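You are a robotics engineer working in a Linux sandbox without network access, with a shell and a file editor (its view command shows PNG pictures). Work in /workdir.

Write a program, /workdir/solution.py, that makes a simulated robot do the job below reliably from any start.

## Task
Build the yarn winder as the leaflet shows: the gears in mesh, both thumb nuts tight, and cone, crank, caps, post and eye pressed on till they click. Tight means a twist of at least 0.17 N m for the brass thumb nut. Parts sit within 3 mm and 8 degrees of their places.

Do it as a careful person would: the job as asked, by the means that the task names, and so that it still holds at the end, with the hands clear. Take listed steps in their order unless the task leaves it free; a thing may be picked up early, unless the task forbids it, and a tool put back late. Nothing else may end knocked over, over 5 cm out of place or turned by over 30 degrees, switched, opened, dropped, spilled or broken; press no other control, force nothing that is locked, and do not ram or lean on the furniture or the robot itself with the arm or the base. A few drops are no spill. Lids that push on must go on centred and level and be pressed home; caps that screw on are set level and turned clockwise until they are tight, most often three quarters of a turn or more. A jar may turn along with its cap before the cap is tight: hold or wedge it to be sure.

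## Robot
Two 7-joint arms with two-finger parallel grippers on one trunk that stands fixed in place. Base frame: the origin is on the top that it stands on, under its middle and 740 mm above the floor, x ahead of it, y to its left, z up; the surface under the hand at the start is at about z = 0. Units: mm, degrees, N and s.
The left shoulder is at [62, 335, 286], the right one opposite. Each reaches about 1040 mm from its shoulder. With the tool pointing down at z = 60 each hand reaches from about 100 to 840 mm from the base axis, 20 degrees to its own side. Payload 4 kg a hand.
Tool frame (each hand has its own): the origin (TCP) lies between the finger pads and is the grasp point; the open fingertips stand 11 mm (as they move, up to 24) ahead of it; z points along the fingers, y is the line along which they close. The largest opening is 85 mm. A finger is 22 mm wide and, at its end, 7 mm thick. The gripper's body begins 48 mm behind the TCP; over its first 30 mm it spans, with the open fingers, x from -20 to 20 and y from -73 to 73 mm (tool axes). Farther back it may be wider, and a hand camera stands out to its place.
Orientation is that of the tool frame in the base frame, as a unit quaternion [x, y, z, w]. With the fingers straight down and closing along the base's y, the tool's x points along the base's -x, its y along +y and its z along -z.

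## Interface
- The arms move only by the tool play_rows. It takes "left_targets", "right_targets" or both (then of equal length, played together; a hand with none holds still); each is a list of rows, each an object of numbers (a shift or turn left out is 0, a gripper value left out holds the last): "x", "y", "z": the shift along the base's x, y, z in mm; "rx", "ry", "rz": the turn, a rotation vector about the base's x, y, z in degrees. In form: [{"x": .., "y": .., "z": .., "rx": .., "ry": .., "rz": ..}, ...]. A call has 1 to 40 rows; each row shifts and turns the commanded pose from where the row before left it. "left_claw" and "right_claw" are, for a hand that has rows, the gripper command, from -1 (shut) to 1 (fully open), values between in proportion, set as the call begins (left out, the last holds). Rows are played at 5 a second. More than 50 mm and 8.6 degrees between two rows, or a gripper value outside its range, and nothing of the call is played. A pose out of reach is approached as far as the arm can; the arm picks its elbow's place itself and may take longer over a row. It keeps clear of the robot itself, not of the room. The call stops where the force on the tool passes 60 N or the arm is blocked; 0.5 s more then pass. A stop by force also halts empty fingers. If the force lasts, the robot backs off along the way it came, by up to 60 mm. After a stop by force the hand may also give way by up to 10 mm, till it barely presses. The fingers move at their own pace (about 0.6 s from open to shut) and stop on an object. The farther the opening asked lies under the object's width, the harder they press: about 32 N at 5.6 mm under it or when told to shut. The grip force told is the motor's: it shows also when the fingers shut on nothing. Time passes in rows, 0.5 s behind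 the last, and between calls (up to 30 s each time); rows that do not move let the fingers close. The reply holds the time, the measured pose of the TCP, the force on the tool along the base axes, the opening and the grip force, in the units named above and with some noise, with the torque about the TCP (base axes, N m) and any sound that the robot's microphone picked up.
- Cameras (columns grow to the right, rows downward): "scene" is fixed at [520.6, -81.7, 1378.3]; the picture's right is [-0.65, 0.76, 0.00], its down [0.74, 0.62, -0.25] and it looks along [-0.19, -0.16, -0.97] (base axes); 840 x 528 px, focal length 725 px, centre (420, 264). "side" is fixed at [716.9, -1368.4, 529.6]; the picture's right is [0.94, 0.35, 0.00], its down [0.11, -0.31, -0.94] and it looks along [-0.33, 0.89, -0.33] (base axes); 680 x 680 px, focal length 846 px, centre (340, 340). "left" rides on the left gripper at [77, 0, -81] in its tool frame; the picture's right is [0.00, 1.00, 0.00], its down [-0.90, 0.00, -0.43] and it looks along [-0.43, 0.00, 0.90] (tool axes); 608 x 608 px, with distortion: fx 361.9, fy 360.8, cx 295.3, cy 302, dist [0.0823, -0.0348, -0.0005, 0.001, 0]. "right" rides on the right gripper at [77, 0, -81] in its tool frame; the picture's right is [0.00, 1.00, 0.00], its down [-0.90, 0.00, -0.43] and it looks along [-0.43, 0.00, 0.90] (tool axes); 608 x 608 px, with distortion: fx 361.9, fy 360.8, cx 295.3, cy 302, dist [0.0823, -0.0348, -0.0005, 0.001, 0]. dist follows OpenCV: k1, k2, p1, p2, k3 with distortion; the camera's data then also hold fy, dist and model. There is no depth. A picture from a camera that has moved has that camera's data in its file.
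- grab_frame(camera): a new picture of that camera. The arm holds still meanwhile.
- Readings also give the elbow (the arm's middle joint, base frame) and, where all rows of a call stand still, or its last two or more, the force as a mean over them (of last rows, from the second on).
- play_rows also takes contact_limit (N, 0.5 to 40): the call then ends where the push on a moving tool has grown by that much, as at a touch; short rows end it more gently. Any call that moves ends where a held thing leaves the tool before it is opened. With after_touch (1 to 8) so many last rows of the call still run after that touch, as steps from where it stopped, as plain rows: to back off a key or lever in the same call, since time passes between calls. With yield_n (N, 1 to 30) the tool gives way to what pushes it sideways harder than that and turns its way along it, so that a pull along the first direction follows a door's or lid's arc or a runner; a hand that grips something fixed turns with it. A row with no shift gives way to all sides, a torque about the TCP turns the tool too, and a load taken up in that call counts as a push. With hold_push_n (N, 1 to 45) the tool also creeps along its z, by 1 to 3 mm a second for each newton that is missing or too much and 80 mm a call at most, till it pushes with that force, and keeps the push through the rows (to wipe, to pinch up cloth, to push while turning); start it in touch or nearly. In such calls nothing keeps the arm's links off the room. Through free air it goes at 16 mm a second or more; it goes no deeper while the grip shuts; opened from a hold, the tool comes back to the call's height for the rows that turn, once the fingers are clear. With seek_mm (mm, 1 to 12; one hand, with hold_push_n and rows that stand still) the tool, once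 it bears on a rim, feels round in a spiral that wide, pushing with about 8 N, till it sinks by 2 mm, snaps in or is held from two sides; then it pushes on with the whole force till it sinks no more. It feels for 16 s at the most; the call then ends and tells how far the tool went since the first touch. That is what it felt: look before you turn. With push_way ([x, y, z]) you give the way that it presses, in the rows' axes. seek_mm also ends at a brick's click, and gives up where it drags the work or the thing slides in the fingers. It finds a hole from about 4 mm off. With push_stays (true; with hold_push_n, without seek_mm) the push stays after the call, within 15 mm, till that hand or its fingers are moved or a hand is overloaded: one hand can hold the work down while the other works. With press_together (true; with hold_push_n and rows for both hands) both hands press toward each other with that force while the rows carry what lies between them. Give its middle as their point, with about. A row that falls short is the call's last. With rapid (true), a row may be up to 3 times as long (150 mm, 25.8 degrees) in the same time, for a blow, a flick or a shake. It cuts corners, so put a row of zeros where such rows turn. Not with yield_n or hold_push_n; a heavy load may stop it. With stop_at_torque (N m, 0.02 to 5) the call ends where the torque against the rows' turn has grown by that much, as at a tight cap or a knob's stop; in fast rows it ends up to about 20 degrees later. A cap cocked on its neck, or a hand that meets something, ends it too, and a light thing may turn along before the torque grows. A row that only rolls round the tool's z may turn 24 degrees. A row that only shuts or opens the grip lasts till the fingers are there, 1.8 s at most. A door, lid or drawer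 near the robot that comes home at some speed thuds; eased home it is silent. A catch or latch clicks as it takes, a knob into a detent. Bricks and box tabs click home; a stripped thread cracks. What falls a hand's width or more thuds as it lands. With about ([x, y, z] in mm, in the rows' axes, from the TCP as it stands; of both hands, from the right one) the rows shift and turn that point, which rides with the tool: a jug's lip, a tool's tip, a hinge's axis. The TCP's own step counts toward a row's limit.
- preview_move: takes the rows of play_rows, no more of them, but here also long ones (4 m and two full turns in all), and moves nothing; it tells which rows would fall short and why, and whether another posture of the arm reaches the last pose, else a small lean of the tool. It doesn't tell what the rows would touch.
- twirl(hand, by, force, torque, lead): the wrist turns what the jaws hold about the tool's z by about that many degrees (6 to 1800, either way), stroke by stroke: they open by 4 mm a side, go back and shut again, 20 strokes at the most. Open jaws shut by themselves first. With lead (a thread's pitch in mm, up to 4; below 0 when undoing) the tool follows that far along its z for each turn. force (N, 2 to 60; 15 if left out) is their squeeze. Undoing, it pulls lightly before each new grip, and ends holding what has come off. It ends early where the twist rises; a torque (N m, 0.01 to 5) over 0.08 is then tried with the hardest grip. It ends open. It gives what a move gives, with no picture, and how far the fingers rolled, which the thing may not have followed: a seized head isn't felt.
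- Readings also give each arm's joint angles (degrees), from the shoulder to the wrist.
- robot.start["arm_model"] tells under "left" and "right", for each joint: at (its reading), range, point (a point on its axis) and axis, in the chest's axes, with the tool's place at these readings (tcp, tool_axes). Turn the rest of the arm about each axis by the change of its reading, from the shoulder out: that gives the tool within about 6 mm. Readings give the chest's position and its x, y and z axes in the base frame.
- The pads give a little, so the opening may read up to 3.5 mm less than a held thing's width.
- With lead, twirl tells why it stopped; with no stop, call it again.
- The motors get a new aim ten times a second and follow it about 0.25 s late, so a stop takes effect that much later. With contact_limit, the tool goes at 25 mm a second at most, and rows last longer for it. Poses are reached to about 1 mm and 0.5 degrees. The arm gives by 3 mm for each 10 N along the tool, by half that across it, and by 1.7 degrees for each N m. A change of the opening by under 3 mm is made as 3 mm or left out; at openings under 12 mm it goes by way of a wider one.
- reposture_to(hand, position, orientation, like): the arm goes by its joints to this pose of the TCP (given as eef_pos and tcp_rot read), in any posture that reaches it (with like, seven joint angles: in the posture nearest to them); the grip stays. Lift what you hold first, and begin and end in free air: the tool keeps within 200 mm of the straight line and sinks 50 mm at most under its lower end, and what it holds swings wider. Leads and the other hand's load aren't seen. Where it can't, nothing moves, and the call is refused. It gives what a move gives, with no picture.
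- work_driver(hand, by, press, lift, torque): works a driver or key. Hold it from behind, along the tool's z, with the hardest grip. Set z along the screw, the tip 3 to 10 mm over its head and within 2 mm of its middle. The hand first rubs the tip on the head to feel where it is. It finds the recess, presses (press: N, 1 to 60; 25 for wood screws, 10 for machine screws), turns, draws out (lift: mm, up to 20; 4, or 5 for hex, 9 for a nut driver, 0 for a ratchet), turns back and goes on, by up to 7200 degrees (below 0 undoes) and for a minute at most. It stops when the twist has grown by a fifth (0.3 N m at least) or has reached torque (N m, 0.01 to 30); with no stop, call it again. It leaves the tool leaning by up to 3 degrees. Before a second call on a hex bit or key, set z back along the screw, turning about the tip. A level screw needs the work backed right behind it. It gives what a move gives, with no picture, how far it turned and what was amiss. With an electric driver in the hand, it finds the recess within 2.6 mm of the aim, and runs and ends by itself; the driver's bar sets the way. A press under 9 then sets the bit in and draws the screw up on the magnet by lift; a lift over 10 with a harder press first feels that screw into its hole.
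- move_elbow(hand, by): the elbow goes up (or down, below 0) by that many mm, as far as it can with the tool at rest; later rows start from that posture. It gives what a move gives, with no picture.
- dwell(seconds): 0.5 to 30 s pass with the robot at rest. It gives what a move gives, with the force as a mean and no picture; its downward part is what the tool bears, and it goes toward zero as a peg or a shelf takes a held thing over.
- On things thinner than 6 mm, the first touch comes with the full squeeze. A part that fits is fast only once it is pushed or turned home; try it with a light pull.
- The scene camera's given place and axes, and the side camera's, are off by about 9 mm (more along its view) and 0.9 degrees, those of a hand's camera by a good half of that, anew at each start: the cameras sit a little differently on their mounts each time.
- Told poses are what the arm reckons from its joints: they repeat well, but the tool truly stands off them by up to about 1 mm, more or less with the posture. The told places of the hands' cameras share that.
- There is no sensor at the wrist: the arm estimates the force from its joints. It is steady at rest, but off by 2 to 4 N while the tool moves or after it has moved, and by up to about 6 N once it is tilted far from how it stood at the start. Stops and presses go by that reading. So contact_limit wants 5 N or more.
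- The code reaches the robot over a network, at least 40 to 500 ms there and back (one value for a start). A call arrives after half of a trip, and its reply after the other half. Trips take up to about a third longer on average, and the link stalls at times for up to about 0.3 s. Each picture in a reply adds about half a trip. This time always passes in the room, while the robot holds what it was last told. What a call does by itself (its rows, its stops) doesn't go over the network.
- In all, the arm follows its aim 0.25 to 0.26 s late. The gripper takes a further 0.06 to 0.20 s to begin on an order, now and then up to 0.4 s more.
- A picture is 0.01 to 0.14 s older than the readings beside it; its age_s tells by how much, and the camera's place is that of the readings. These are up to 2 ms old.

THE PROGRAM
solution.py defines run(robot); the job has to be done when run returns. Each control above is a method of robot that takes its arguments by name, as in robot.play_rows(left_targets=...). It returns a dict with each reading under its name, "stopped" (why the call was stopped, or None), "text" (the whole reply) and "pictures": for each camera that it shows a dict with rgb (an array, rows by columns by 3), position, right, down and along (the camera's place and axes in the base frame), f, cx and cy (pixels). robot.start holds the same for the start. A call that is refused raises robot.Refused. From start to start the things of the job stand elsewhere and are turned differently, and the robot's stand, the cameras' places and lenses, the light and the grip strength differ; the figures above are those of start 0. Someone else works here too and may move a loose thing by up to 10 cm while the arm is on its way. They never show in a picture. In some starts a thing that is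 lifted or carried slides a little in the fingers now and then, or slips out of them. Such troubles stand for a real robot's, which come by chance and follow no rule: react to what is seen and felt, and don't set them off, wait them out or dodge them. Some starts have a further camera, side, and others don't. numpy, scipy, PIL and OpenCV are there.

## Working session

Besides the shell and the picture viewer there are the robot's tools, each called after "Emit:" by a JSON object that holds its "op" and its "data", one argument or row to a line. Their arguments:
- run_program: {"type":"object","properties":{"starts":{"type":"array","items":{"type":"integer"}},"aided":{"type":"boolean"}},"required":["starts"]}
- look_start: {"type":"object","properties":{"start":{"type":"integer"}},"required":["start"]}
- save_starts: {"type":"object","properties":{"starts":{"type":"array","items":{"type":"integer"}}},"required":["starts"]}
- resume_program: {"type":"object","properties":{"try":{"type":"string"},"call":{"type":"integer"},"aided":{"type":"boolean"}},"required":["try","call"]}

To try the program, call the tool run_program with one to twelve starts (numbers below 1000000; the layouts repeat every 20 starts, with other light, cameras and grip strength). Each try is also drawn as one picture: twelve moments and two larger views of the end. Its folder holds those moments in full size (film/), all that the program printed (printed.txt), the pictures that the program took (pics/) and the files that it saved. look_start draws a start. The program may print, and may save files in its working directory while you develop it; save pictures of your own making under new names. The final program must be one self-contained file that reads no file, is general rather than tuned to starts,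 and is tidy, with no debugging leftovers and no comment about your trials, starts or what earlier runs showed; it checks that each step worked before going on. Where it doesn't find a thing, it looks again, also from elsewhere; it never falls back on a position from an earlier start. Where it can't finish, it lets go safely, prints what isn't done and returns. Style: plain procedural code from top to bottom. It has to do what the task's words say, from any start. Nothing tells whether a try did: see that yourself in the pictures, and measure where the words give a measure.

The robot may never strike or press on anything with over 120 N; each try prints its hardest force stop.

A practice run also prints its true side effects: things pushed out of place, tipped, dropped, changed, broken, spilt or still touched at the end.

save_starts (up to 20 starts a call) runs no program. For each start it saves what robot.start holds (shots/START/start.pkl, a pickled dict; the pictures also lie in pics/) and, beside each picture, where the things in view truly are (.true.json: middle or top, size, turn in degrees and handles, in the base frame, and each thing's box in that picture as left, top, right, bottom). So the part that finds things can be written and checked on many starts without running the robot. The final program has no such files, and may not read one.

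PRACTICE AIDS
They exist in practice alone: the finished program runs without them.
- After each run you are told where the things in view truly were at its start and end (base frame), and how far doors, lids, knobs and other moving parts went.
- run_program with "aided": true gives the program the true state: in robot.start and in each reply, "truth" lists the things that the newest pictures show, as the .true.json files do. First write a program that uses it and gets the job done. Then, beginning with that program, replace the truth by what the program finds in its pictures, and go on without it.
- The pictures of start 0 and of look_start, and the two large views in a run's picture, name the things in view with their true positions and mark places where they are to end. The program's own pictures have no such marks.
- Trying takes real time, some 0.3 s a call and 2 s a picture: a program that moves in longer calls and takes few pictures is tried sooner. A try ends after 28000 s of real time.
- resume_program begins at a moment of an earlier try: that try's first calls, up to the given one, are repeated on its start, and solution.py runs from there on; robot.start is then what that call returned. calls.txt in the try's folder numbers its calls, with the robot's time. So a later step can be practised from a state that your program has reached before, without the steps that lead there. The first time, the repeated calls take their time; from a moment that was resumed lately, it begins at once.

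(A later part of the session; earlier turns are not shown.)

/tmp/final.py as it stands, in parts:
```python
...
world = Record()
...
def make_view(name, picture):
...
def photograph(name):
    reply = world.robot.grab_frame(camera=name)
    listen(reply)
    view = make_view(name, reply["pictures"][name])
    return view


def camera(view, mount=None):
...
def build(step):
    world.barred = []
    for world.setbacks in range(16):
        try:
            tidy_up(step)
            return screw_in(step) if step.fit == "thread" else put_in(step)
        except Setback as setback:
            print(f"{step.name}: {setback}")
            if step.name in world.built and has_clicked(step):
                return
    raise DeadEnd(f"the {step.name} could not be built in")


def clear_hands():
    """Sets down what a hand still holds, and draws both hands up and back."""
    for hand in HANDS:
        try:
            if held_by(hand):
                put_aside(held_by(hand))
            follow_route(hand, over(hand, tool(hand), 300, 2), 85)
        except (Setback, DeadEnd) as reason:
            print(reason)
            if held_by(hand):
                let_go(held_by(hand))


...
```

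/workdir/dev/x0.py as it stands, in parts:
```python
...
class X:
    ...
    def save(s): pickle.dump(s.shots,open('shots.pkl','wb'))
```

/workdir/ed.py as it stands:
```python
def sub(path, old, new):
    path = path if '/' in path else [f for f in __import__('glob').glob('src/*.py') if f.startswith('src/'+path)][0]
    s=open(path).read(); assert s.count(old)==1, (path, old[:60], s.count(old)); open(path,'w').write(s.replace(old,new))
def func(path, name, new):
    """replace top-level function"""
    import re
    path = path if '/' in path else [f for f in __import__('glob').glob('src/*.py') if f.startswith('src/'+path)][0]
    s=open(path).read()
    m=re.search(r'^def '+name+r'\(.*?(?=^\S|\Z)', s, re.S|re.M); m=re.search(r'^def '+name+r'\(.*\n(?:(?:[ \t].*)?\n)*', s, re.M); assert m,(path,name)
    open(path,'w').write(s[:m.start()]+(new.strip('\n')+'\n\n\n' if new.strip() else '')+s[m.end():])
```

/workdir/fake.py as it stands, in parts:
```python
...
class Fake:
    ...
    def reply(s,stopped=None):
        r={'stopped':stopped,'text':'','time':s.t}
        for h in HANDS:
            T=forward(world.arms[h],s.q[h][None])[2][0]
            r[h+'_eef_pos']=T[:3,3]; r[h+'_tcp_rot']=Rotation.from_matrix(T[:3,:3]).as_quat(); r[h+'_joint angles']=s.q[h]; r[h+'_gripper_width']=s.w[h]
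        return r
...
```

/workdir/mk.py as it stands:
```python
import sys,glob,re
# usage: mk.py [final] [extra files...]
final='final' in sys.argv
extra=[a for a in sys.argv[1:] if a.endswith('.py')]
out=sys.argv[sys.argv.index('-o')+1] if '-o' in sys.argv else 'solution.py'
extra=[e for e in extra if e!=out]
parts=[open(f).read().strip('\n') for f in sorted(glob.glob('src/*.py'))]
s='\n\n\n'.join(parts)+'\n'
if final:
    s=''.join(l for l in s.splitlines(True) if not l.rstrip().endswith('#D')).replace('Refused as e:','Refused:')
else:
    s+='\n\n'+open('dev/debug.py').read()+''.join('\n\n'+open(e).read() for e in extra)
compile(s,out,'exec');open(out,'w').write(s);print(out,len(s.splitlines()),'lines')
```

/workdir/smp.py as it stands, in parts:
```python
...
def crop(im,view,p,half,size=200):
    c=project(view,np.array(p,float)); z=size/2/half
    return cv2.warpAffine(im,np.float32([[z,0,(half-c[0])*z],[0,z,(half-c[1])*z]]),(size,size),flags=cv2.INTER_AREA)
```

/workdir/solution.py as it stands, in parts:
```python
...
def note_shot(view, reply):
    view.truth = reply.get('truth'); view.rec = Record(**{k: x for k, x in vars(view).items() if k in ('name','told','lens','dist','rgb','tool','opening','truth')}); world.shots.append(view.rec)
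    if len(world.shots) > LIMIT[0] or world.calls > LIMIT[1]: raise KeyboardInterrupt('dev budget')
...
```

```bash
cd /workdir; python3 - <<'E'
from ed import *
sub('c_', '''    view = make_view(name, reply["pictures"][name])
    note_shot(view, reply)  #D
    return view
''', '''    note_shot(make_view(name, reply["pictures"][name]), reply)  #D
    return make_view(name, reply["pictures"][name])
''')
sub('i_', "        except Setback as setback:", "        except (Setback, world.robot.Refused) as setback:")
sub('i_', "        except (Setback, DeadEnd) as reason:\n            print(reason)", "        except (Setback, DeadEnd, world.robot.Refused) as reason:\n            print(reason)")
sub('i_', "    except (Setback, DeadEnd) as reason:\n        print(f\"Stopped", "    except (Setback, DeadEnd, robot.Refused) as reason:\n        print(f\"Stopped")
E
python3 mk.py final; diff /tmp/final.py solution.py; python3 unused.py solution.py; awk 'length>120' solution.py; python3 -c "import solution; print('ok')"; sed -n '/^def set_up/,/^def /p' solution.py | head -20; ps aux --sort=-%cpu | head -4; cp solution.py /tmp/final_035.py
```

```text
solution.py 2484 lines
255,256c255
<     view = make_view(name, reply["pictures"][name])
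<     return view
---
>     return make_view(name, reply["pictures"][name])
2455c2454
<         except Setback as setback:
---
>         except (Setback, world.robot.Refused) as setback:
2469c2468
<         except (Setback, DeadEnd) as reason:
---
>         except (Setback, DeadEnd, world.robot.Refused) as reason:
2483c2482
<     except (Setback, DeadEnd) as reason:
---
>     except (Setback, DeadEnd, robot.Refused) as reason:
unused top: []
dups []
loft undefined {'x', 'y'}
lathe undefined {'x', 'sides'}
attrs never read {None, 'outline'}
ok
def set_up(robot):
    """Gets to know the arms, the cameras and the room. Returns the pictures taken on the way."""
    vars(world).update(robot=robot, now=robot.start, mounts={}, things=[], barred=[], click_heard=False, last_hand=None,
                       last_seen=None, setbacks=0, winder_lost=False, wall=np.array([-1, 0, 0, 2000]), built={},
                       backdrop=np.nan, vain_plans=0)
    world.arms = {hand: read_arm(robot.start, hand) for hand in HANDS}
    world.first_views = {name: make_view(name, robot.start["pictures"][name]) for name in ("scene", *HANDS)}
    add_thing("pole", np.eye(4))
    for hand in HANDS:
        add_thing("foot", pose(world.arms[hand].shoulder * (1, 1, 0)))
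    note_room()
    world.base = world.built["base"] = add_thing("base", find_base())
    world.leaflet = add_thing("leaflet", np.eye(4))
    lay_out_room()
    first, second = sorted(HANDS, key=lambda hand: abs(norm(world.arms[hand].shoulder - world.base.T[:3, 3]) - 520))
    views = calibrate(first, False)
    lay_out_room()
    views += calibrate(second, True)
    find_leaflet(views)
    return views
USER       PID %CPU %MEM    VSZ   RSS TTY      STAT START   TIME COMMAND
agent    12268  100  0.1   7112  4228 ?        R    15:05   0:00 ps aux --sort=-%cpu
root      9155  0.8  0.0      0     0 ?        I    09:01   3:02 [kdamond.0]
```

Emit:
{"op": "run_program", "data": {
  "starts": [300,301,305,307,310,311,314,316,317,319]
}}

```text
start 300: the program ran to its end; ended at 1368 s after 644 calls; force stops 0; side effects: none; picture: runs/035_start300/film.png
truly, at the start (base frame, mm): brass bush middle [347.0, 6.0, 14.0], turned -51.0 degrees; brass bush middle [363.0, -344.0, 14.0], turned 101.0 degrees; brass bush middle [230.0, 14.0, 14.0], turned -82.0 degrees; blue pinion middle [-12.0, -147.0, 33.0], turned 175.0 degrees; white double gear middle [97.0, -190.0, 19.0], turned -158.0 degrees; green drive gear middle [539.0, -344.0, 33.0], turned 144.0 degrees; black spacer middle [323.0, -246.0, 16.0], turned -54.0 degrees; black spacer middle [337.0, -309.0, 16.0], turned -49.0 degrees; grey bridge plate middle [419.0, -94.0, 16.0], turned -45.0 degrees; white crank grip middle [688.0, -274.0, 12.0], turned -165.0 degrees; blue platter middle [165.0, -108.0, 14.0], turned 43.0 degrees; brass thumb nut middle [500.0, -243.0, 7.0], turned 120.0 degrees; brass thumb nut middle [662.0, -333.0, 7.0], turned 62.0 degrees; purple crank middle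 [463.0, -528.0, 12.0], turned 83.0 degrees; black end cap middle [615.0, -319.0, 7.0], turned 58.0 degrees; white yarn cone middle [128.0, -11.0, 17.0], turned -145.0 degrees
truly, at the end (base frame, mm): brass bush middle [340.0, -170.0, 28.0], turned 171.0 degrees; brass bush middle [313.0, -142.0, 28.0], turned -124.0 degrees; brass bush middle [369.0, -200.0, 28.0], turned -111.0 degrees; white double gear middle [340.0, -170.0, 36.0], turned 131.0 degrees; green drive gear middle [370.0, -201.0, 50.0], turned 136.0 degrees; black spacer middle [398.0, -230.0, 30.0], turned 34.0 degrees; black spacer middle [292.0, -120.0, 30.0], turned 70.0 degrees; grey bridge plate middle [345.0, -175.0, 50.0], turned -46.0 degrees; white crank grip middle [395.0, -226.0, 96.0], turned -149.0 degrees; blue platter middle [313.0, -142.0, 86.0], turned 53.0 degrees; brass thumb nut middle [398.0, -231.0, 61.0], turned 177.0 degrees; brass thumb nut middle [291.0, -120.0, 61.0], turned 97.0 degrees; purple crank middle [381.0, -212.0, 94.0], turned -44.0 degrees; black end cap middle [395.0, -226.0, 115.0], turned -108.0 degrees; white yarn cone middle [313.0, -142.0, 122.0], turned -76.0 degrees; green cone cap middle [313.0, -142.0, 161.0], turned -28.0 degrees
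The yarn winder is built.

start 301: the program ran to its end; ended at 1292 s after 672 calls; force stops 0; side effects: none; picture: runs/035_start301/film.png
truly, at the start (base frame, mm): brass bush middle [169.0, -232.0, 14.0], turned 3.0 degrees; brass bush middle [145.0, -536.0, 14.0], turned 143.0 degrees; brass bush middle [327.0, -211.0, 14.0], turned 24.0 degrees; blue pinion middle [486.0, -52.0, 33.0], turned -115.0 degrees; white double gear middle [161.0, -66.0, 19.0], turned 67.0 degrees; green drive gear middle [297.0, -526.0, 33.0], turned -59.0 degrees; black spacer middle [141.0, -188.0, 16.0], turned 76.0 degrees; black spacer middle [379.0, -562.0, 16.0], turned 147.0 degrees; grey bridge plate middle [433.0, -364.0, 16.0], turned -88.0 degrees; white crank grip middle [328.0, -639.0, 12.0], turned -80.0 degrees; blue platter middle [259.0, -91.0, 14.0], turned 2.0 degrees; brass thumb nut middle [187.0, -466.0, 7.0], turned 155.0 degrees; brass thumb nut middle [177.0, -732.0, 7.0], turned -73.0 degrees; purple crank middle [141.0, -600.0, 12.0], turned 130.0 degrees; black end cap middle [387.0, -434.0, 7.0], turned 53.0 degrees; white yarn cone middle [415.0, -171.0, 17.0], turned 152.0 degrees
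truly, at the end (base frame, mm): brass bush middle [317.0, -360.0, 28.0], turned -10.0 degrees; brass bush middle [318.0, -402.0, 28.0], turned -125.0 degrees; brass bush middle [316.0, -321.0, 28.0], turned -166.0 degrees; blue pinion middle [316.0, -320.0, 50.0], turned -81.0 degrees; white double gear middle [318.0, -360.0, 36.0], turned 89.0 degrees; green drive gear middle [318.0, -402.0, 50.0], turned -87.0 degrees; black spacer middle [320.0, -443.0, 30.0], turned -147.0 degrees; black spacer middle [315.0, -290.0, 30.0], turned -152.0 degrees; grey bridge plate middle [317.0, -367.0, 50.0], turned -88.0 degrees; white crank grip middle [320.0, -437.0, 97.0], turned 177.0 degrees; blue platter middle [317.0, -320.0, 86.0], turned -82.0 degrees; brass thumb nut middle [320.0, -444.0, 61.0], turned 59.0 degrees; brass thumb nut middle [315.0, -290.0, 61.0], turned 56.0 degrees; purple crank middle [319.0, -418.0, 94.0], turned -87.0 degrees; black end cap middle [320.0, -438.0, 115.0], turned -66.0 degrees; white yarn cone middle [317.0, -320.0, 122.0], turned 141.0 degrees
The yarn winder is built.

start 305: the program ran to its end; ended at 1523 s after 713 calls; force stops 0; side effects: none; picture: runs/035_start305/film.png
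truly, at the start (base frame, mm): brass bush middle [399.0, 106.0, 14.0], turned 11.0 degrees; brass bush middle [398.0, -86.0, 14.0], turned 47.0 degrees; brass bush middle [159.0, -417.0, 14.0], turned -72.0 degrees; blue pinion middle [233.0, -229.0, 33.0], turned 139.0 degrees; white double gear middle [111.0, -96.0, 19.0], turned 70.0 degrees; green drive gear middle [185.0, -331.0, 33.0], turned -102.0 degrees; black spacer middle [344.0, -499.0, 16.0], turned -105.0 degrees; black spacer middle [249.0, -386.0, 16.0], turned -108.0 degrees; grey bridge plate middle [430.0, -263.0, 16.0], turned -90.0 degrees; white crank grip middle [138.0, -476.0, 12.0], turned 19.0 degrees; blue platter middle [486.0, 104.0, 14.0], turned -48.0 degrees; brass thumb nut middle [92.0, -425.0, 7.0], turned 60.0 degrees; brass thumb nut middle [274.0, -554.0, 7.0], turned -168.0 degrees; purple crank middle [361.0, -433.0, 12.0], turned -75.0 degrees; black end cap middle [406.0, -692.0, 7.0], turned 47.0 degrees; white yarn cone middle [296.0, -89.0, 17.0], turned -130.0 degrees
truly, at the end (base frame, mm): brass bush middle [320.0, -260.0, 28.0], turned -140.0 degrees; brass bush middle [320.0, -221.0, 28.0], turned -80.0 degrees; brass bush middle [320.0, -302.0, 28.0], turned 50.0 degrees; blue pinion middle [320.0, -221.0, 50.0], turned 91.0 degrees; white double gear middle [320.0, -260.0, 36.0], turned 87.0 degrees; green drive gear middle [320.0, -303.0, 50.0], turned -86.0 degrees; black spacer middle [321.0, -190.0, 30.0], turned 30.0 degrees; black spacer middle [320.0, -344.0, 30.0], turned -8.0 degrees; grey bridge plate middle [320.0, -267.0, 50.0], turned -90.0 degrees; white crank grip middle [322.0, -338.0, 96.0], turned -157.0 degrees; blue platter middle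 [320.0, -221.0, 86.0], turned 1.0 degrees; brass thumb nut middle [319.0, -344.0, 61.0], turned -22.0 degrees; brass thumb nut middle [320.0, -190.0, 61.0], turned 44.0 degrees; purple crank middle [321.0, -319.0, 94.0], turned -86.0 degrees; black end cap middle [322.0, -338.0, 115.0], turned 27.0 degrees; white yarn cone middle [320.0, -221.0, 122.0], turned -11.0 degrees
second nut: the nut slipped out of the fingers
end cap: the end cap slipped out of the fingers
The yarn winder is built.

start 307: the program ran to its end; ended at 1538 s after 724 calls; force stops 0; side effects: none; picture: runs/035_start307/film.png
truly, at the start (base frame, mm): brass bush middle [281.0, -16.0, 14.0], turned 50.0 degrees; brass bush middle [480.0, -138.0, 14.0], turned 58.0 degrees; brass bush middle [678.0, -396.0, 14.0], turned -105.0 degrees; blue pinion middle [420.0, 46.0, 33.0], turned -155.0 degrees; white double gear middle [89.0, -184.0, 19.0], turned 109.0 degrees; green drive gear middle [622.0, -464.0, 33.0], turned 89.0 degrees; black spacer middle [369.0, -456.0, 16.0], turned -71.0 degrees; black spacer middle [753.0, -502.0, 16.0], turned 108.0 degrees; grey bridge plate middle [563.0, -237.0, 16.0], turned -40.0 degrees; white crank grip middle [662.0, -559.0, 12.0], turned -49.0 degrees; blue platter middle [271.0, -368.0, 14.0], turned 92.0 degrees; brass thumb nut middle [858.0, -479.0, 7.0], turned 108.0 degrees; brass thumb nut middle [569.0, -612.0, 7.0], turned -12.0 degrees; purple crank middle [460.0, -469.0, 12.0], turned -178.0 degrees; black end cap middle [404.0, -368.0, 7.0], turned 137.0 degrees; white yarn cone middle [312.0, -214.0, 17.0], turned 3.0 degrees
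truly, at the end (base frame, mm): brass bush middle [508.0, -340.0, 28.0], turned 69.0 degrees; brass bush middle [480.0, -309.0, 28.0], turned -85.0 degrees; brass bush middle [453.0, -281.0, 28.0], turned -125.0 degrees; blue pinion middle [453.0, -281.0, 50.0], turned -161.0 degrees; white double gear middle [480.0, -309.0, 36.0], turned 139.0 degrees; green drive gear middle [509.0, -340.0, 50.0], turned 29.0 degrees; black spacer middle [431.0, -259.0, 30.0], turned 18.0 degrees; black spacer middle [537.0, -370.0, 30.0], turned -162.0 degrees; grey bridge plate middle [485.0, -315.0, 50.0], turned -46.0 degrees; white crank grip middle [527.0, -371.0, 96.0], turned -44.0 degrees; blue platter middle [453.0, -281.0, 86.0], turned -74.0 degrees; brass thumb nut middle [537.0, -370.0, 61.0], turned -81.0 degrees; brass thumb nut middle [431.0, -259.0, 61.0], turned 84.0 degrees; purple crank middle [517.0, -354.0, 94.0], turned -60.0 degrees; black end cap middle [527.0, -371.0, 115.0], turned 119.0 degrees; white yarn cone middle [453.0, -281.0, 122.0], turned 81.0 degrees
grip: the grip on the grip failed
grip: the grip on the grip failed
grip: a part is not where it was
The yarn winder is built.

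start 310: the program ran to its end; ended at 1448 s after 675 calls; force stops 0; side effects: none; picture: runs/035_start310/film.png
truly, at the start (base frame, mm): brass bush middle [192.0, 194.0, 14.0], turned 54.0 degrees; brass bush middle [179.0, 390.0, 14.0], turned -9.0 degrees; brass bush middle [86.0, 167.0, 14.0], turned -118.0 degrees; blue pinion middle [409.0, 538.0, 33.0], turned 12.0 degrees; white double gear middle [221.0, 470.0, 19.0], turned -91.0 degrees; green drive gear middle [252.0, -59.0, 33.0], turned 31.0 degrees; black spacer middle [104.0, -1.0, 16.0], turned -148.0 degrees; black spacer middle [254.0, 389.0, 16.0], turned 74.0 degrees; grey bridge plate middle [380.0, 187.0, 16.0], turned -90.0 degrees; white crank grip middle [415.0, 348.0, 12.0], turned -93.0 degrees; blue platter middle [331.0, 536.0, 14.0], turned 166.0 degrees; brass thumb nut middle [288.0, -149.0, 7.0], turned 21.0 degrees; brass thumb nut middle [488.0, -157.0, 7.0], turned -81.0 degrees; purple crank middle [202.0, -137.0, 12.0], turned 162.0 degrees; black end cap middle [338.0, 61.0, 7.0], turned -41.0 degrees; white yarn cone middle [69.0, 504.0, 17.0], turned 118.0 degrees
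truly, at the end (base frame, mm): brass bush middle [270.0, 227.0, 28.0], turned 114.0 degrees; brass bush middle [269.0, 146.0, 28.0], turned 52.0 degrees; blue pinion middle [270.0, 227.0, 50.0], turned -95.0 degrees; white double gear middle [270.0, 187.0, 36.0], turned 89.0 degrees; green drive gear middle [269.0, 145.0, 50.0], turned -90.0 degrees; black spacer middle [270.0, 257.0, 30.0], turned 147.0 degrees; grey bridge plate middle [270.0, 181.0, 50.0], turned -90.0 degrees; white crank grip middle [269.0, 109.0, 96.0], turned -153.0 degrees; blue platter middle [271.0, 226.0, 86.0], turned -95.0 degrees; brass thumb nut middle [269.0, 104.0, 61.0], turned 33.0 degrees; brass thumb nut middle [270.0, 258.0, 61.0], turned 60.0 degrees; purple crank middle [269.0, 129.0, 94.0], turned -90.0 degrees; black end cap middle [269.0, 109.0, 115.0], turned 18.0 degrees; white yarn cone middle [271.0, 226.0, 122.0], turned 118.0 degrees; green cone cap middle [271.0, 226.0, 161.0], turned -138.0 degrees; grey guide post middle [293.0, 289.0, 65.0], turned 89.0 degrees
The yarn winder is built.

start 311: the program ran to its end; ended at 1501 s after 680 calls; force stops 0; side effects: none; picture: runs/035_start311/film.png
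truly, at the start (base frame, mm): brass bush middle [630.0, -366.0, 14.0], turned 85.0 degrees; brass bush middle [468.0, -508.0, 14.0], turned -3.0 degrees; brass bush middle [774.0, -364.0, 14.0], turned -110.0 degrees; blue pinion middle [259.0, -329.0, 33.0], turned 50.0 degrees; white double gear middle [210.0, -374.0, 19.0], turned -136.0 degrees; green drive gear middle [711.0, -656.0, 33.0], turned 175.0 degrees; black spacer middle [454.0, -113.0, 16.0], turned 128.0 degrees; black spacer middle [449.0, -181.0, 16.0], turned -157.0 degrees; grey bridge plate middle [563.0, -241.0, 16.0], turned -47.0 degrees; white crank grip middle [373.0, -183.0, 12.0], turned -72.0 degrees; blue platter middle [158.0, -108.0, 14.0], turned -12.0 degrees; brass thumb nut middle [657.0, -460.0, 7.0], turned -46.0 degrees; brass thumb nut middle [630.0, -543.0, 7.0], turned 32.0 degrees; purple crank middle [734.0, -550.0, 12.0], turned -68.0 degrees; black end cap middle [694.0, -394.0, 7.0], turned 105.0 degrees; white yarn cone middle [283.0, -16.0, 17.0], turned -65.0 degrees
truly, at the end (base frame, mm): brass bush middle [453.0, -283.0, 28.0], turned -39.0 degrees; brass bush middle [478.0, -312.0, 28.0], turned 70.0 degrees; brass bush middle [506.0, -343.0, 28.0], turned -68.0 degrees; blue pinion middle [453.0, -282.0, 50.0], turned -50.0 degrees; white double gear middle [478.0, -312.0, 36.0], turned 130.0 degrees; green drive gear middle [507.0, -343.0, 50.0], turned 135.0 degrees; black spacer middle [432.0, -259.0, 30.0], turned 141.0 degrees; black spacer middle [534.0, -374.0, 30.0], turned -115.0 degrees; grey bridge plate middle [484.0, -317.0, 50.0], turned -49.0 degrees; white crank grip middle [532.0, -368.0, 96.0], turned -28.0 degrees; blue platter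 middle [453.0, -282.0, 86.0], turned 40.0 degrees; brass thumb nut middle [432.0, -259.0, 61.0], turned 37.0 degrees; brass thumb nut middle [534.0, -374.0, 61.0], turned 130.0 degrees; purple crank middle [518.0, -355.0, 94.0], turned -45.0 degrees; black end cap middle [532.0, -369.0, 115.0], turned -108.0 degrees; white yarn cone middle [453.0, -282.0, 122.0], turned 114.0 degrees
second bush: the grip on the bush failed
second bush: a part is not where it was
The yarn winder is built.

start 314: the program ran to its end; ended at 1657 s after 574 calls; force stops 0; side effects: none; picture: runs/035_start314/film.png
truly, at the start (base frame, mm): brass bush middle [276.0, -239.0, 14.0], turned -99.0 degrees; brass bush middle [339.0, -321.0, 14.0], turned 76.0 degrees; brass bush middle [397.0, -116.0, 14.0], turned 35.0 degrees; blue pinion middle [328.0, -28.0, 33.0], turned 2.0 degrees; white double gear middle [181.0, -246.0, 19.0], turned -42.0 degrees; green drive gear middle [729.0, -623.0, 33.0], turned 80.0 degrees; black spacer middle [543.0, -504.0, 16.0], turned -155.0 degrees; black spacer middle [422.0, -395.0, 16.0], turned 28.0 degrees; grey bridge plate middle [561.0, -235.0, 16.0], turned -45.0 degrees; white crank grip middle [491.0, -134.0, 12.0], turned -47.0 degrees; blue platter middle [196.0, -101.0, 14.0], turned 13.0 degrees; brass thumb nut middle [708.0, -351.0, 7.0], turned 160.0 degrees; brass thumb nut middle [824.0, -308.0, 7.0], turned -72.0 degrees; purple crank middle [691.0, -482.0, 12.0], turned -80.0 degrees; black end cap middle [776.0, -437.0, 7.0], turned 141.0 degrees; white yarn cone middle [339.0, -148.0, 17.0], turned 124.0 degrees
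truly, at the end (base frame, mm): brass bush middle [509.0, -339.0, 28.0], turned -160.0 degrees; brass bush middle [479.0, -309.0, 28.0], turned 102.0 degrees; brass bush middle [452.0, -281.0, 28.0], turned -102.0 degrees; blue pinion middle [452.0, -281.0, 50.0], turned -46.0 degrees; white double gear middle [479.0, -309.0, 36.0], turned -46.0 degrees; green drive gear middle [508.0, -339.0, 50.0], turned 135.0 degrees; black spacer middle [431.0, -260.0, 30.0], turned 129.0 degrees; black spacer middle [538.0, -369.0, 30.0], turned 42.0 degrees; grey bridge plate middle [484.0, -314.0, 50.0], turned -46.0 degrees; white crank grip middle [491.0, -134.0, 12.0], turned -47.0 degrees; blue platter middle [196.0, -101.0, 14.0], turned 13.0 degrees; brass thumb nut middle [430.0, -259.0, 61.0], turned -102.0 degrees; brass thumb nut middle [824.0, -308.0, 7.0], turned -72.0 degrees; purple crank middle [691.0, -482.0, 12.0], turned -80.0 degrees; black end cap middle [776.0, -437.0, 7.0], turned 141.0 degrees; white yarn cone middle [339.0, -148.0, 17.0], turned 124.0 degrees
second nut: the nut lay where no grip was possible
second nut: the nut lay where no grip was possible
second nut: the nut lay where no grip was possible
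second nut: the nut lay where no grip was possible
second nut: the nut lay where no grip was possible
second nut: the nut lay where no grip was possible
second nut: the nut lay where no grip was possible
second nut: the nut lay where no grip was possible
second nut: the nut lay where no grip was possible
second nut: the nut lay where no grip was possible
second nut: the nut lay where no grip was possible
second nut: the nut lay where no grip was possible
second nut: the nut lay where no grip was possible
second nut: the nut lay where no grip was possible
second nut: the nut lay where no grip was possible
second nut: the nut lay where no grip was possible
Stopped: the second nut could not be built in. Not done: second nut, platter, cone, green cap, crank, grip, end cap, post, eye

start 316: the program ran to its end; ended at 1331 s after 610 calls; force stops 0; side effects: none; picture: runs/035_start316/film.png
truly, at the start (base frame, mm): brass bush middle [318.0, -5.0, 14.0], turned -51.0 degrees; brass bush middle [315.0, -496.0, 14.0], turned -153.0 degrees; brass bush middle [450.0, -343.0, 14.0], turned -6.0 degrees; blue pinion middle [492.0, -69.0, 33.0], turned -142.0 degrees; white double gear middle [223.0, 150.0, 19.0], turned -91.0 degrees; green drive gear middle [467.0, -412.0, 33.0], turned -133.0 degrees; black spacer middle [414.0, -509.0, 16.0], turned 115.0 degrees; black spacer middle [251.0, -242.0, 16.0], turned 164.0 degrees; grey bridge plate middle [475.0, -214.0, 16.0], turned -89.0 degrees; white crank grip middle [286.0, -350.0, 12.0], turned -153.0 degrees; blue platter middle [280.0, -106.0, 14.0], turned -94.0 degrees; brass thumb nut middle [200.0, -287.0, 7.0], turned 163.0 degrees; brass thumb nut middle [260.0, -200.0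, 7.0], turned 80.0 degrees; purple crank middle [350.0, -426.0, 12.0], turned 119.0 degrees; black end cap middle [427.0, -571.0, 7.0], turned 86.0 degrees; white yarn cone middle [202.0, 29.0, 17.0], turned 62.0 degrees
truly, at the end (base frame, mm): brass bush middle [370.0, -208.0, 28.0], turned -98.0 degrees; brass bush middle [369.0, -250.0, 28.0], turned -111.0 degrees; brass bush middle [372.0, -169.0, 28.0], turned 18.0 degrees; blue pinion middle [372.0, -169.0, 50.0], turned -105.0 degrees; white double gear middle [370.0, -208.0, 36.0], turned -86.0 degrees; green drive gear middle [369.0, -250.0, 50.0], turned -92.0 degrees; black spacer middle [373.0, -138.0, 30.0], turned -22.0 degrees; black spacer middle [368.0, -291.0, 30.0], turned 12.0 degrees; grey bridge plate middle [370.0, -215.0, 50.0], turned -92.0 degrees; white crank grip middle [368.0, -285.0, 97.0], turned -50.0 degrees; blue platter middle [372.0, -169.0, 86.0], turned 165.0 degrees; brass thumb nut middle [367.0, -292.0, 61.0], turned 21.0 degrees; brass thumb nut middle [373.0, -138.0, 61.0], turned -167.0 degrees; purple crank middle [368.0, -266.0, 94.0], turned -92.0 degrees; black end cap middle [368.0, -285.0, 115.0], turned 130.0 degrees; white yarn cone middle [372.0, -169.0, 122.0], turned 72.0 degrees
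The yarn winder is built.

start 317: the program ran to its end; ended at 1512 s after 698 calls; force stops 0; side effects: none; picture: runs/035_start317/film.png
truly, at the start (base frame, mm): brass bush middle [276.0, 225.0, 14.0], turned 137.0 degrees; brass bush middle [165.0, 243.0, 14.0], turned 151.0 degrees; brass bush middle [132.0, 164.0, 14.0], turned 136.0 degrees; blue pinion middle [86.0, 55.0, 33.0], turned -72.0 degrees; white double gear middle [185.0, 340.0, 19.0], turned -46.0 degrees; green drive gear middle [211.0, -143.0, 33.0], turned -19.0 degrees; black spacer middle [264.0, -293.0, 16.0], turned -12.0 degrees; black spacer middle [368.0, -152.0, 16.0], turned -59.0 degrees; grey bridge plate middle [330.0, 37.0, 16.0], turned -90.0 degrees; white crank grip middle [316.0, -87.0, 12.0], turned -127.0 degrees; blue platter middle [276.0, 382.0, 14.0], turned -16.0 degrees; brass thumb nut middle [368.0, -250.0, 7.0], turned 1.0 degrees; brass thumb nut middle [190.0, -253.0, 7.0], turned -91.0 degrees; purple crank middle [123.0, -24.0, 12.0], turned 165.0 degrees; black end cap middle [239.0, -231.0, 7.0], turned -84.0 degrees; white yarn cone middle [-32.0, 208.0, 17.0], turned 30.0 degrees
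truly, at the end (base frame, mm): brass bush middle [221.0, 78.0, 28.0], turned 34.0 degrees; brass bush middle [221.0, -3.0, 28.0], turned -122.0 degrees; brass bush middle [221.0, 39.0, 28.0], turned -9.0 degrees; blue pinion middle [221.0, 79.0, 50.0], turned 104.0 degrees; white double gear middle [221.0, 39.0, 36.0], turned 84.0 degrees; green drive gear middle [221.0, -3.0, 50.0], turned -87.0 degrees; black spacer middle [220.0, -44.0, 30.0], turned 93.0 degrees; black spacer middle [222.0, 110.0, 30.0], turned 30.0 degrees; grey bridge plate middle [221.0, 32.0, 50.0], turned -90.0 degrees; white crank grip middle [223.0, -39.0, 96.0], turned 146.0 degrees; blue platter middle [221.0, 79.0, 86.0], turned -168.0 degrees; brass thumb nut middle [221.0, 109.0, 61.0], turned 99.0 degrees; brass thumb nut middle [220.0, -45.0, 61.0], turned 154.0 degrees; purple crank middle [222.0, -20.0, 94.0], turned -87.0 degrees; black end cap middle [222.0, -39.0, 115.0], turned 127.0 degrees; white yarn cone middle [221.0, 79.0, 122.0], turned -25.0 degrees
The yarn winder is built.

start 319: the program ran to its end; ended at 1417 s after 654 calls; force stops 0; side effects: none; picture: runs/035_start319/film.png
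truly, at the start (base frame, mm): brass bush middle [336.0, -209.0, 14.0], turned 163.0 degrees; brass bush middle [262.0, -278.0, 14.0], turned 108.0 degrees; brass bush middle [671.0, -330.0, 14.0], turned -56.0 degrees; blue pinion middle [436.0, -134.0, 33.0], turned -48.0 degrees; white double gear middle [297.0, 3.0, 19.0], turned 60.0 degrees; green drive gear middle [491.0, -475.0, 33.0], turned -60.0 degrees; black spacer middle [638.0, -507.0, 16.0], turned -88.0 degrees; black spacer middle [676.0, -552.0, 16.0], turned 178.0 degrees; grey bridge plate middle [561.0, -235.0, 16.0], turned -45.0 degrees; white crank grip middle [592.0, -617.0, 12.0], turned 13.0 degrees; blue platter middle [173.0, -325.0, 14.0], turned 53.0 degrees; brass thumb nut middle [662.0, -388.0, 7.0], turned -44.0 degrees; brass thumb nut middle [426.0, -422.0, 7.0], turned -76.0 degrees; purple crank middle [697.0, -670.0, 12.0], turned 134.0 degrees; black end cap middle [736.0, -394.0, 7.0], turned -133.0 degrees; white yarn cone middle [232.0, -110.0, 17.0], turned -64.0 degrees
truly, at the end (base frame, mm): brass bush middle [479.0, -310.0, 28.0], turned 153.0 degrees; brass bush middle [507.0, -341.0, 28.0], turned 71.0 degrees; brass bush middle [452.0, -282.0, 28.0], turned -171.0 degrees; blue pinion middle [453.0, -282.0, 50.0], turned -47.0 degrees; white double gear middle [479.0, -311.0, 36.0], turned 106.0 degrees; green drive gear middle [508.0, -341.0, 50.0], turned 131.0 degrees; black spacer middle [536.0, -371.0, 30.0], turned 122.0 degrees; black spacer middle [431.0, -260.0, 30.0], turned 26.0 degrees; grey bridge plate middle [484.0, -316.0, 50.0], turned -47.0 degrees; white crank grip middle [532.0, -367.0, 96.0], turned -138.0 degrees; blue platter middle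 [453.0, -282.0, 86.0], turned -47.0 degrees; brass thumb nut middle [431.0, -259.0, 61.0], turned 159.0 degrees; brass thumb nut middle [536.0, -371.0, 61.0], turned 127.0 degrees; purple crank middle [519.0, -353.0, 94.0], turned -49.0 degrees; black end cap middle [532.0, -368.0, 115.0], turned 134.0 degrees; white yarn cone middle [453.0, -282.0, 122.0], turned -131.0 degrees
cone: the cone slipped out of the fingers
The yarn winder is built.
```

```bash
cd /workdir; python3 - <<'E'
from PIL import Image
import glob
ds=sorted(glob.glob('runs/035_*'))
W=Image.new('RGB',(2*1040,5*400))
for i,d in enumerate(ds):
    im=Image.open(d+'/film.png').convert('RGB')
    W.paste(im.crop((0,600,640,1000)),((i%2)*1040,(i//2)*400))
    W.paste(im.crop((760,600,1160,1000)),((i%2)*1040+640,(i//2)*400))
W.save('v/a.png')
E
ls runs/035_start314 runs/035_start314/pics | head -40; tail -5 runs/035_start314/calls.txt; cat src/g_plan.py
```

```text
runs/035_start314:
calls.txt
film
film.png
pics
printed.txt
solution.py

runs/035_start314/pics:
000_left.json
000_left.png
000_right.json
000_right.png
000_scene.json
000_scene.png
000_side.json
000_side.png
006_right.json
006_right.png
013_right.json
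013_right.png
019_right.json
019_right.png
027_left.json
027_left.png
034_left.json
034_left.png
041_left.json
041_left.png
053_right.json
053_right.png
057_right.json
057_right.png
061_right.json
061_right.png
065_right.json
065_right.png
071_right.json
071_right.png
075_right.json
570 1621.8 s grab_frame
571 1652.8 s move_elbow
572 1653.0 s preview_move
573 1653.6 s preview_move
574 1657.3 s play_rows
# ---------------------------------------------------------------- choosing hands and grasps

def hold(z, width, depth, yaws=None, x=0.0):
    """A place to grip a part: how wide it is there, how far the fingertips pass it, and the yaws unless it is round."""
    return Record(point=np.array([x, 0, z]), width=width, depth=depth, yaws=yaws, endwise=False)


def endwise(length, depth, x=0.0):
    """A grip on top and bottom of a part that lies on its side."""
    return Record(point=np.array([x, 0, length / 2]), width=length, depth=depth, yaws=(90, -90), endwise=True)


SQUARELY = (0, 90, 180, 270)
HOLDS = {
    "bush": [hold(15, 12.6, 7)],
    "pinion": [hold(44, 20, 9)],
    "double gear": [hold(29, 20, 6)],
    "drive gear": [hold(44, 20, 9)],
    "spacer": [hold(22, 16, 8)],
    "bridge": [hold(5, 32, 8, (0, 180))],
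    "nut": [hold(9, 25, 6)],
    "platter": [hold(19, 23.8, 6)],
    "cone": [hold(50, 33.5, 8), hold(59, 32, 8)],
    "green cap": [hold(7, 27.9, 5)],
    "crank": [hold(7, 27, 5.5, (0, 180), x=-3)],
    "grip": [hold(13, 19.8, 7)],
    "end cap": [hold(6, 16, 4)],
    "post": [hold(79, 13.8, 9, SQUARELY)],
    "eye": [hold(8, 15.8, 6, (90, 270)), hold(22.2, 18.9, 6, (0, 180))],
}
HOLDS_FOR_MOVING = {
    "bush": [hold(21, 12.6, 7), hold(1.2, 19.6, 4), endwise(26.8, 6)],
    "pinion": [hold(27, 20, 7)],
    "double gear": [hold(5, 52, 5)],
    "drive gear": [hold(16, 58, 5)],
    "spacer": [hold(10, 16, 7), endwise(32, 6)],
    "bridge": [hold(5, 32, 8, (0, 180), x) for x in (-68, 68)],
    "nut": [hold(5.5, 25, 4), endwise(14, 6)],
    "platter": [hold(5, 55.8, 5)],
    "cone": [endwise(77.7, 8)],
    "green cap": [endwise(14, 6)],
    "crank": [hold(31, 7.7, 7, x=CRANK_PIN), endwise(13, 6, x=5)],
    "grip": [hold(18, 19.8, 7), endwise(24, 6)],
    "end cap": [hold(8.5, 16, 4), endwise(12.8, 6)],
    "post": [hold(45, 13.8, 6, SQUARELY)],
    "eye": [endwise(31.6, 5)],
}
SCANT_GRIPS = ((5, 5), (0, 4), (-5, 5), (6.5, 4), (0, 3), (-6.5, 4), (7, 3), (-7, 3))


def fit_fingers(place, aim, T, own, near):
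    """How the fingers get round a part: less deep, off the middle or less open where they would touch something."""
    side = 1 if (T @ aim)[2, 0] > 0 else -1
    for gap, (shift, depth) in itertools.product((14, 7), [(0, place.depth), (0, 0.75 * place.depth), *SCANT_GRIPS]):
        G = aim @ pose((side * shift, 0, depth - fingertip(place.width)))
        parted = [hand_boxes(place.width + 4), hand_boxes(place.width + gap)]
        if (above_table(hand_boxes(place.width), T @ G) > 1.3
                and all(clearance(boxes, T @ G, own) > 0.8 for boxes in parted)
                and all(clearance(boxes, T @ G, near) > 2.2 for boxes in parted)):
            cost = 3 * abs(place.depth - depth) + 2 * abs(shift) + 5 * (14 - gap)
            return Record(hold=place, G=G, opening=place.width + gap, cost=cost)
    return None


def grasps(kind, holds, T, tilts, cloud=None, spacing=15):
    """Ways to grip a part that rests at T, each with its hold, opening and tool pose G in the part's frame."""
    result, own, level = [], apply(T, SHAPES[kind].cloud), heading(T[2, :2])
    near = own[:0] if cloud is None else cloud[cdist(cloud, own[::10]).min(axis=1) < 60]
    for rank, place in enumerate(holds):
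        yaws = place.yaws or (range(0, 360, spacing) if abs(T[2, 2]) > 0.97 else (level, level + 180))
        for yaw, tilt in itertools.product(yaws, tilts):
            aim = pointing(place.point, yaw, tilt)
            if place.endwise:
                aim, tilt = pose(place.point) @ spin(level + tilt) @ pose(turn=(yaw, 0, 0)), 90
            roll = abs((T @ aim)[2, 1])
            grasp = fit_fingers(place, aim, T, own, near) if roll < 0.7 and lean(T @ aim) > 117 else None
            if grasp:
                grasp.tilt, grasp.cost = tilt, grasp.cost + 30 * rank + 200 * max(roll - 0.2, 0)
                result.append(grasp)
    return result


def stand_off(kind, grasp):
    """How far back from a grasp the fingers are clear of the part, and the camera sees it well."""
    return max(55, 20 + fingertip(grasp.hold.width) - apply(inv(grasp.G), SHAPES[kind].corners)[:, 2].min())


def effort(hand, poses, width, cloud, least_room):
    """What it costs to have the hand at these poses; infinite where it has no room or can't reach."""
    if any(hand == barred and norm(step_between(poses[0], T)) < 12 for barred, T in world.barred):
        return np.inf
    boxes = hand_boxes(width)
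    room = min(clearance(boxes, T, cloud) for T in poses)
    if room < least_room or min(above_table(boxes, T) for T in poses) < 1:
        return np.inf
    Q = []
    for T in (poses[0], poses[-1]):
        Q.append(easiest_posture(hand, T))
        if Q[-1] is None:
            return np.inf
    crowding = max(430 - norm(poses[0][:2, 3] - world.arms[other_hand(hand)].shoulder[:2]), 0)
    crowding += max(260 - off_wall(world.arms[hand].shoulder), 0)
    tightness = 4 * max(14 - room, 0) + 3 * max(24 - headroom(poses[-1], width), 0)
    return strain(world.arms[hand], np.array(Q)).max() + tightness + 0.7 * crowding


def effort_on_table(hand, kind, T, grasp, cloud):
    """The cost of taking up, or setting down, a part at T."""
    poses = [backed(T @ grasp.G, stand_off(kind, grasp) * share) for share in (0, 0.3, 0.6, 1)]
    return grasp.cost + effort(hand, poses, grasp.opening, cloud, 2.2)


def seat_of(step):
    below = world.built[step.on].T if step.on in world.built else seat_of(step_for(step.on))
    return below @ step.place


def best_seat(hand, step, G, width, cloud):
    """Of the turns of the part that are alike in its seat, the easiest for this grasp: its cost and the turn."""
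    seat = seat_of(step)
    turns = np.arange(0, 360, step.alike)
    if step.alike < 90:
        across = heading(world.base.T[:3, 0]) - heading((seat @ G)[:3, 1]) + 90
        turns = across + turns + (0 if step.fit != "thread" else step.sweep / 2)
    if step.fit == "thread":
        turns = turns[[0, len(turns) // 2]]
    best = (np.inf, 0)
    for turn in turns:
        T = seat @ spin(turn) @ G
        cost = effort(hand, [raised(T, height) for height in (0, 20, 40, 70)], width + 8, cloud, 1.5)
        if step.sweep and cost < np.inf:
            swept = T @ spin(step.sweep)
            cost = max(cost, effort(hand, [swept], width + 8, cloud, 1.5))
            if cost < np.inf and abs(easiest_posture(hand, swept)[6] - easiest_posture(hand, T)[6]) > 150:
                continue
        best = min(best, (cost, turn))
    return best


def direct_plan(step, part, T, seat_costs):
    """The easiest way to take the part from T straight to its seat: cost, hand and grasp."""
    best = (np.inf, None, None)
    if lean(T) > 10:
        return best
    cloud = obstacles(part)
    for hand, grasp in itertools.product(HANDS, grasps(part.kind, HOLDS[part.kind], T, [0])):
        key = (hand, grasp.cost, round(heading(grasp.G[:3, 1])) % 360 * (step.alike >= 90))
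        if key not in seat_costs:
            seat_costs[key] = best_seat(hand, step, grasp.G, grasp.hold.width, cloud)[0]
        cost = seat_costs[key] + 25 * (hand != world.last_hand)
        if cost < best[0]:
            cost += effort_on_table(hand, part.kind, T, grasp, cloud)
            best = (cost, hand, grasp) if cost < best[0] else best
    return best


def free_spots(part, hand):
    """Empty places on the mat, those first that are roomy and handy."""
    grid = np.array([(x, y, 0) for x in range(-350, 351, 25) for y in range(-260, 111, 25) if not -185 < y < -115])
    spots = apply(world.room, grid) * (1, 1, 0)
    cloud = obstacles(part)[::3]
    room = np.array([norm(cloud[:, :2] - spot[:2], axis=1).min() for spot in spots])
    room -= norm(SHAPES[part.kind].corners[:, :2], axis=1).max()
    reach = np.array([np.abs(norm(spots[:, :2] - world.arms[h].shoulder[:2], axis=1) - 470) for h in HANDS])
    cost = (np.maximum(reach[HANDS.index(hand)] - 90, 0) + 0.4 * np.maximum(reach - 150, 0).sum(axis=0)
            + 3 * np.maximum(70 - room, 0) + 0.15 * norm(grid, axis=1) + 40 * (grid[:, 1] < -150))
    chosen = []
    for i in np.argsort(cost):
        if room[i] > 22 and len(chosen) < 14 and all(norm(spots[i] - spot) > 55 for spot in chosen):
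            chosen.append(spots[i])
    return chosen


def release(kind, T, G, width):
    """The pose in which to let a part go for it to come to rest at T, or None.

    Where the hand would lie too flat or touch the table, the part is tipped a little or held a little higher.
    """
    shape, slant = SHAPES[kind], 180 - lean(T @ G)
    foot = norm(shape.corners[shape.corners[:, 2] < 1, :2] - shape.centroid[:2], axis=1).min()
    safe_tip = 0.6 * heading((shape.centroid[2], foot)) * (lean(T) < 1)
    for tip in np.linspace(0, min(safe_tip, slant), 4):
        tipped = stepped(T, np.r_[0, 0, 0, tip * unit(np.cross((T @ G)[:3, 2], (0, 0, -1)))])
        tipped = raised(tipped, -apply(tipped, shape.corners)[:, 2].min())
        drop = max(1.3 - above_table(hand_boxes(width), tipped @ G), 0)
        if slant - tip < 55 and drop < 1:
            break
    return raised(tipped, drop) if slant - tip < 63 and drop < 8 and abs((T @ G)[2, 1]) < 0.25 else None


def places_to_set_down(part, hand, grasp, attitude):
    """Yields poses where this hand can set the part down in an attitude, the easiest turns at each spot first."""
    cloud, let_go_at = obstacles(part), release(part.kind, attitude, grasp.G, grasp.hold.width)
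    for spot in [] if let_go_at is None else free_spots(part, hand):
        places = [pose(spot) @ spin(yaw) for yaw in range(0, 360, 20)]
        costs = [effort_on_table(hand, part.kind, place @ let_go_at, grasp, cloud) for place in places]
        yield from (places[i] @ attitude for i in np.argsort(costs)[:2] if costs[i] < np.inf)


def attitude_of(part):
    """The pose of a part on the table, turned as it is now."""
    T = pose(-part.T[:3, 3]) @ part.T
    return raised(T, -apply(T, SHAPES[part.kind].corners)[:, 2].min())


def ways_to_take(kind, T, cloud, to_stand=False, spacing=15):
    """The grasps on a part at T that have room and are in reach, the easiest of each sort, as hand and grasp.

    With to_stand, only those that can set it down upright.
    """
    ways = []
    for grasp in grasps(kind, HOLDS[kind] + HOLDS_FOR_MOVING[kind], T, range(-180, 180, spacing), cloud, spacing):
        last = release(kind, np.eye(4), grasp.G, grasp.hold.width) if to_stand else T
        if last is not None:
            slants = 180 - np.array([lean(T @ grasp.G), lean(last @ grasp.G)])
            extra = 0.02 * slants @ slants + to_stand * (10 * last[2, 3] + 2 * lean(last))
            ways += [(effort_on_table(hand, kind, T, grasp, cloud) + extra, hand, grasp) for hand in HANDS]
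    sorts = {}
    for cost, hand, grasp in sorted(ways, key=lambda way: way[0]):
        if cost < np.inf:
            sorts.setdefault((hand, grasp.tilt, grasp.hold.endwise), (hand, grasp))
    return list(sorts.values())


def detour_plan(part, spacing=15):
    """A way to set a part down better: hand, grasp and pose.

    It is stood up where it can be built in from, or else laid where it can be stood up from.
    """
    cloud, seat_costs, second_best = obstacles(part), {}, None
    for hand, grasp in ways_to_take(part.kind, part.T, cloud, True, spacing)[:8]:
        for T in itertools.islice(places_to_set_down(part, hand, grasp, np.eye(4)), 16):
            if direct_plan(step_for(part.kind), part, T, seat_costs)[0] < np.inf:
                return hand, grasp, T
            second_best = second_best or (hand, grasp, T)
    for hand, grasp in [] if second_best else ways_to_take(part.kind, part.T, cloud, False, spacing)[:12]:
        side = grasp.G[:3, 2] * (-1, -1, 0) + 1e-3 * grasp.G[:3, 0]
        attitude = lying(part.kind, heading(side)) if lean(part.T) > 150 else attitude_of(part)
        for T in itertools.islice(places_to_set_down(part, hand, grasp, attitude), 8):
            if ways_to_take(part.kind, T, cloud, True):
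                return hand, grasp, T
            if norm(T[:3, 3] - part.T[:3, 3]) > 50:
                second_best = second_best or (hand, grasp, T)
    return second_best


def depth_in(kind, T, cloud):
    """How deep the points of a cloud lie inside a part at T."""
    shape = SHAPES[kind]
    outside = apply(inv(T), cloud) @ shape.planes[:, :3].T + shape.planes[:, 3]
    return -np.maximum.reduceat(outside, shape.first_plane, axis=1).min(initial=0)


def shoves(part):
    """Yields ways to push a part with shut fingers: cost, hand, their pose behind it, direction, free length."""
    shape, cloud, boxes = SHAPES[part.kind], obstacles(part), hand_boxes(0)
    own, centre = apply(part.T, shape.cloud), apply(part.T, shape.centroid)
    near = cloud[norm(cloud - centre, axis=1) < shape.radius + 120]
    allowed = depth_in(part.kind, part.T, near) + 2
    for angle in heading(part.T[:3, 0 if abs(part.T[2, 2]) > 0.7 else 2]) + np.arange(0, 360, 22.5):
        way, options = spin(angle)[:3, 0], []
        for turn in itertools.product(range(0, 360, 45), (0, -25, -50)):
            aim = pointing(centre, angle + turn[0], turn[1])
            aim = raised(aim, max(own[:, 2].min(), 0) + 3 - above_table(boxes, aim))
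            behind = (pose(-way * back) @ aim for back in range(10, int(shape.radius) + 30, 2))
            start, free = next((T for T in behind if clearance(boxes, T, own) > 3), None), 0
            while (start is not None and free <= 100 and clearance(boxes, pose(way * free) @ start, cloud) > 1.5
                   and depth_in(part.kind, pose(way * free) @ part.T, near) < allowed):
                free += 10
            for hand in HANDS if free > 20 else ():
                cost = effort(hand, [backed(start, back) for back in (0, 20, 40, 60)], 0, cloud, 1.5)
                options += [(cost + 40 * (turn[0] % 90 > 0) - 2 * turn[1] - free, hand, start, way, free - 10)]
        yield from sorted((option for option in options if option[0] < np.inf), key=lambda option: option[0])[:1]


def shove_plan(part):
    """The shortest push after which a part can be gripped, or else the one into most room: hand, start, shift."""
    options, cloud = sorted(shoves(part), key=lambda option: option[0]), obstacles(part)
    for length, (_, hand, start, way, free) in itertools.product((20, 40, 60, 80, 100), options):
        if length <= free and ways_to_take(part.kind, pose(way * length) @ part.T, cloud):
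            return hand, start, way * min(length + 20, free)

    def room_after(shift):
        middle = apply(part.T, SHAPES[part.kind].middle) + shift
        return min(norm((cloud - middle) * (1, 1, 0.2), axis=1).min(), off_wall(middle))

    pushes = [(hand, start, way * min(free, 40)) for _, hand, start, way, free in options]
    return max([push for push in pushes if room_after(push[2]) > room_after(0)], key=lambda push: room_after(push[2]),
               default=None)


def parts_in_the_way(part):
    """The loose parts near one that has no room for a grasp, those first whose going alone would help."""
    near = [other for other in all_but(part, *world.built.values())
            if other.kind in HOLDS and norm(other.T[:2, 3] - part.T[:2, 3]) < 200]
    near.sort(key=lambda other: norm(other.T[:2, 3] - part.T[:2, 3]))
    if not ways_to_take(part.kind, part.T, obstacles(part, *near)):
        return []
    return sorted(near, key=lambda other: not ways_to_take(part.kind, part.T, obstacles(part, other)))
```

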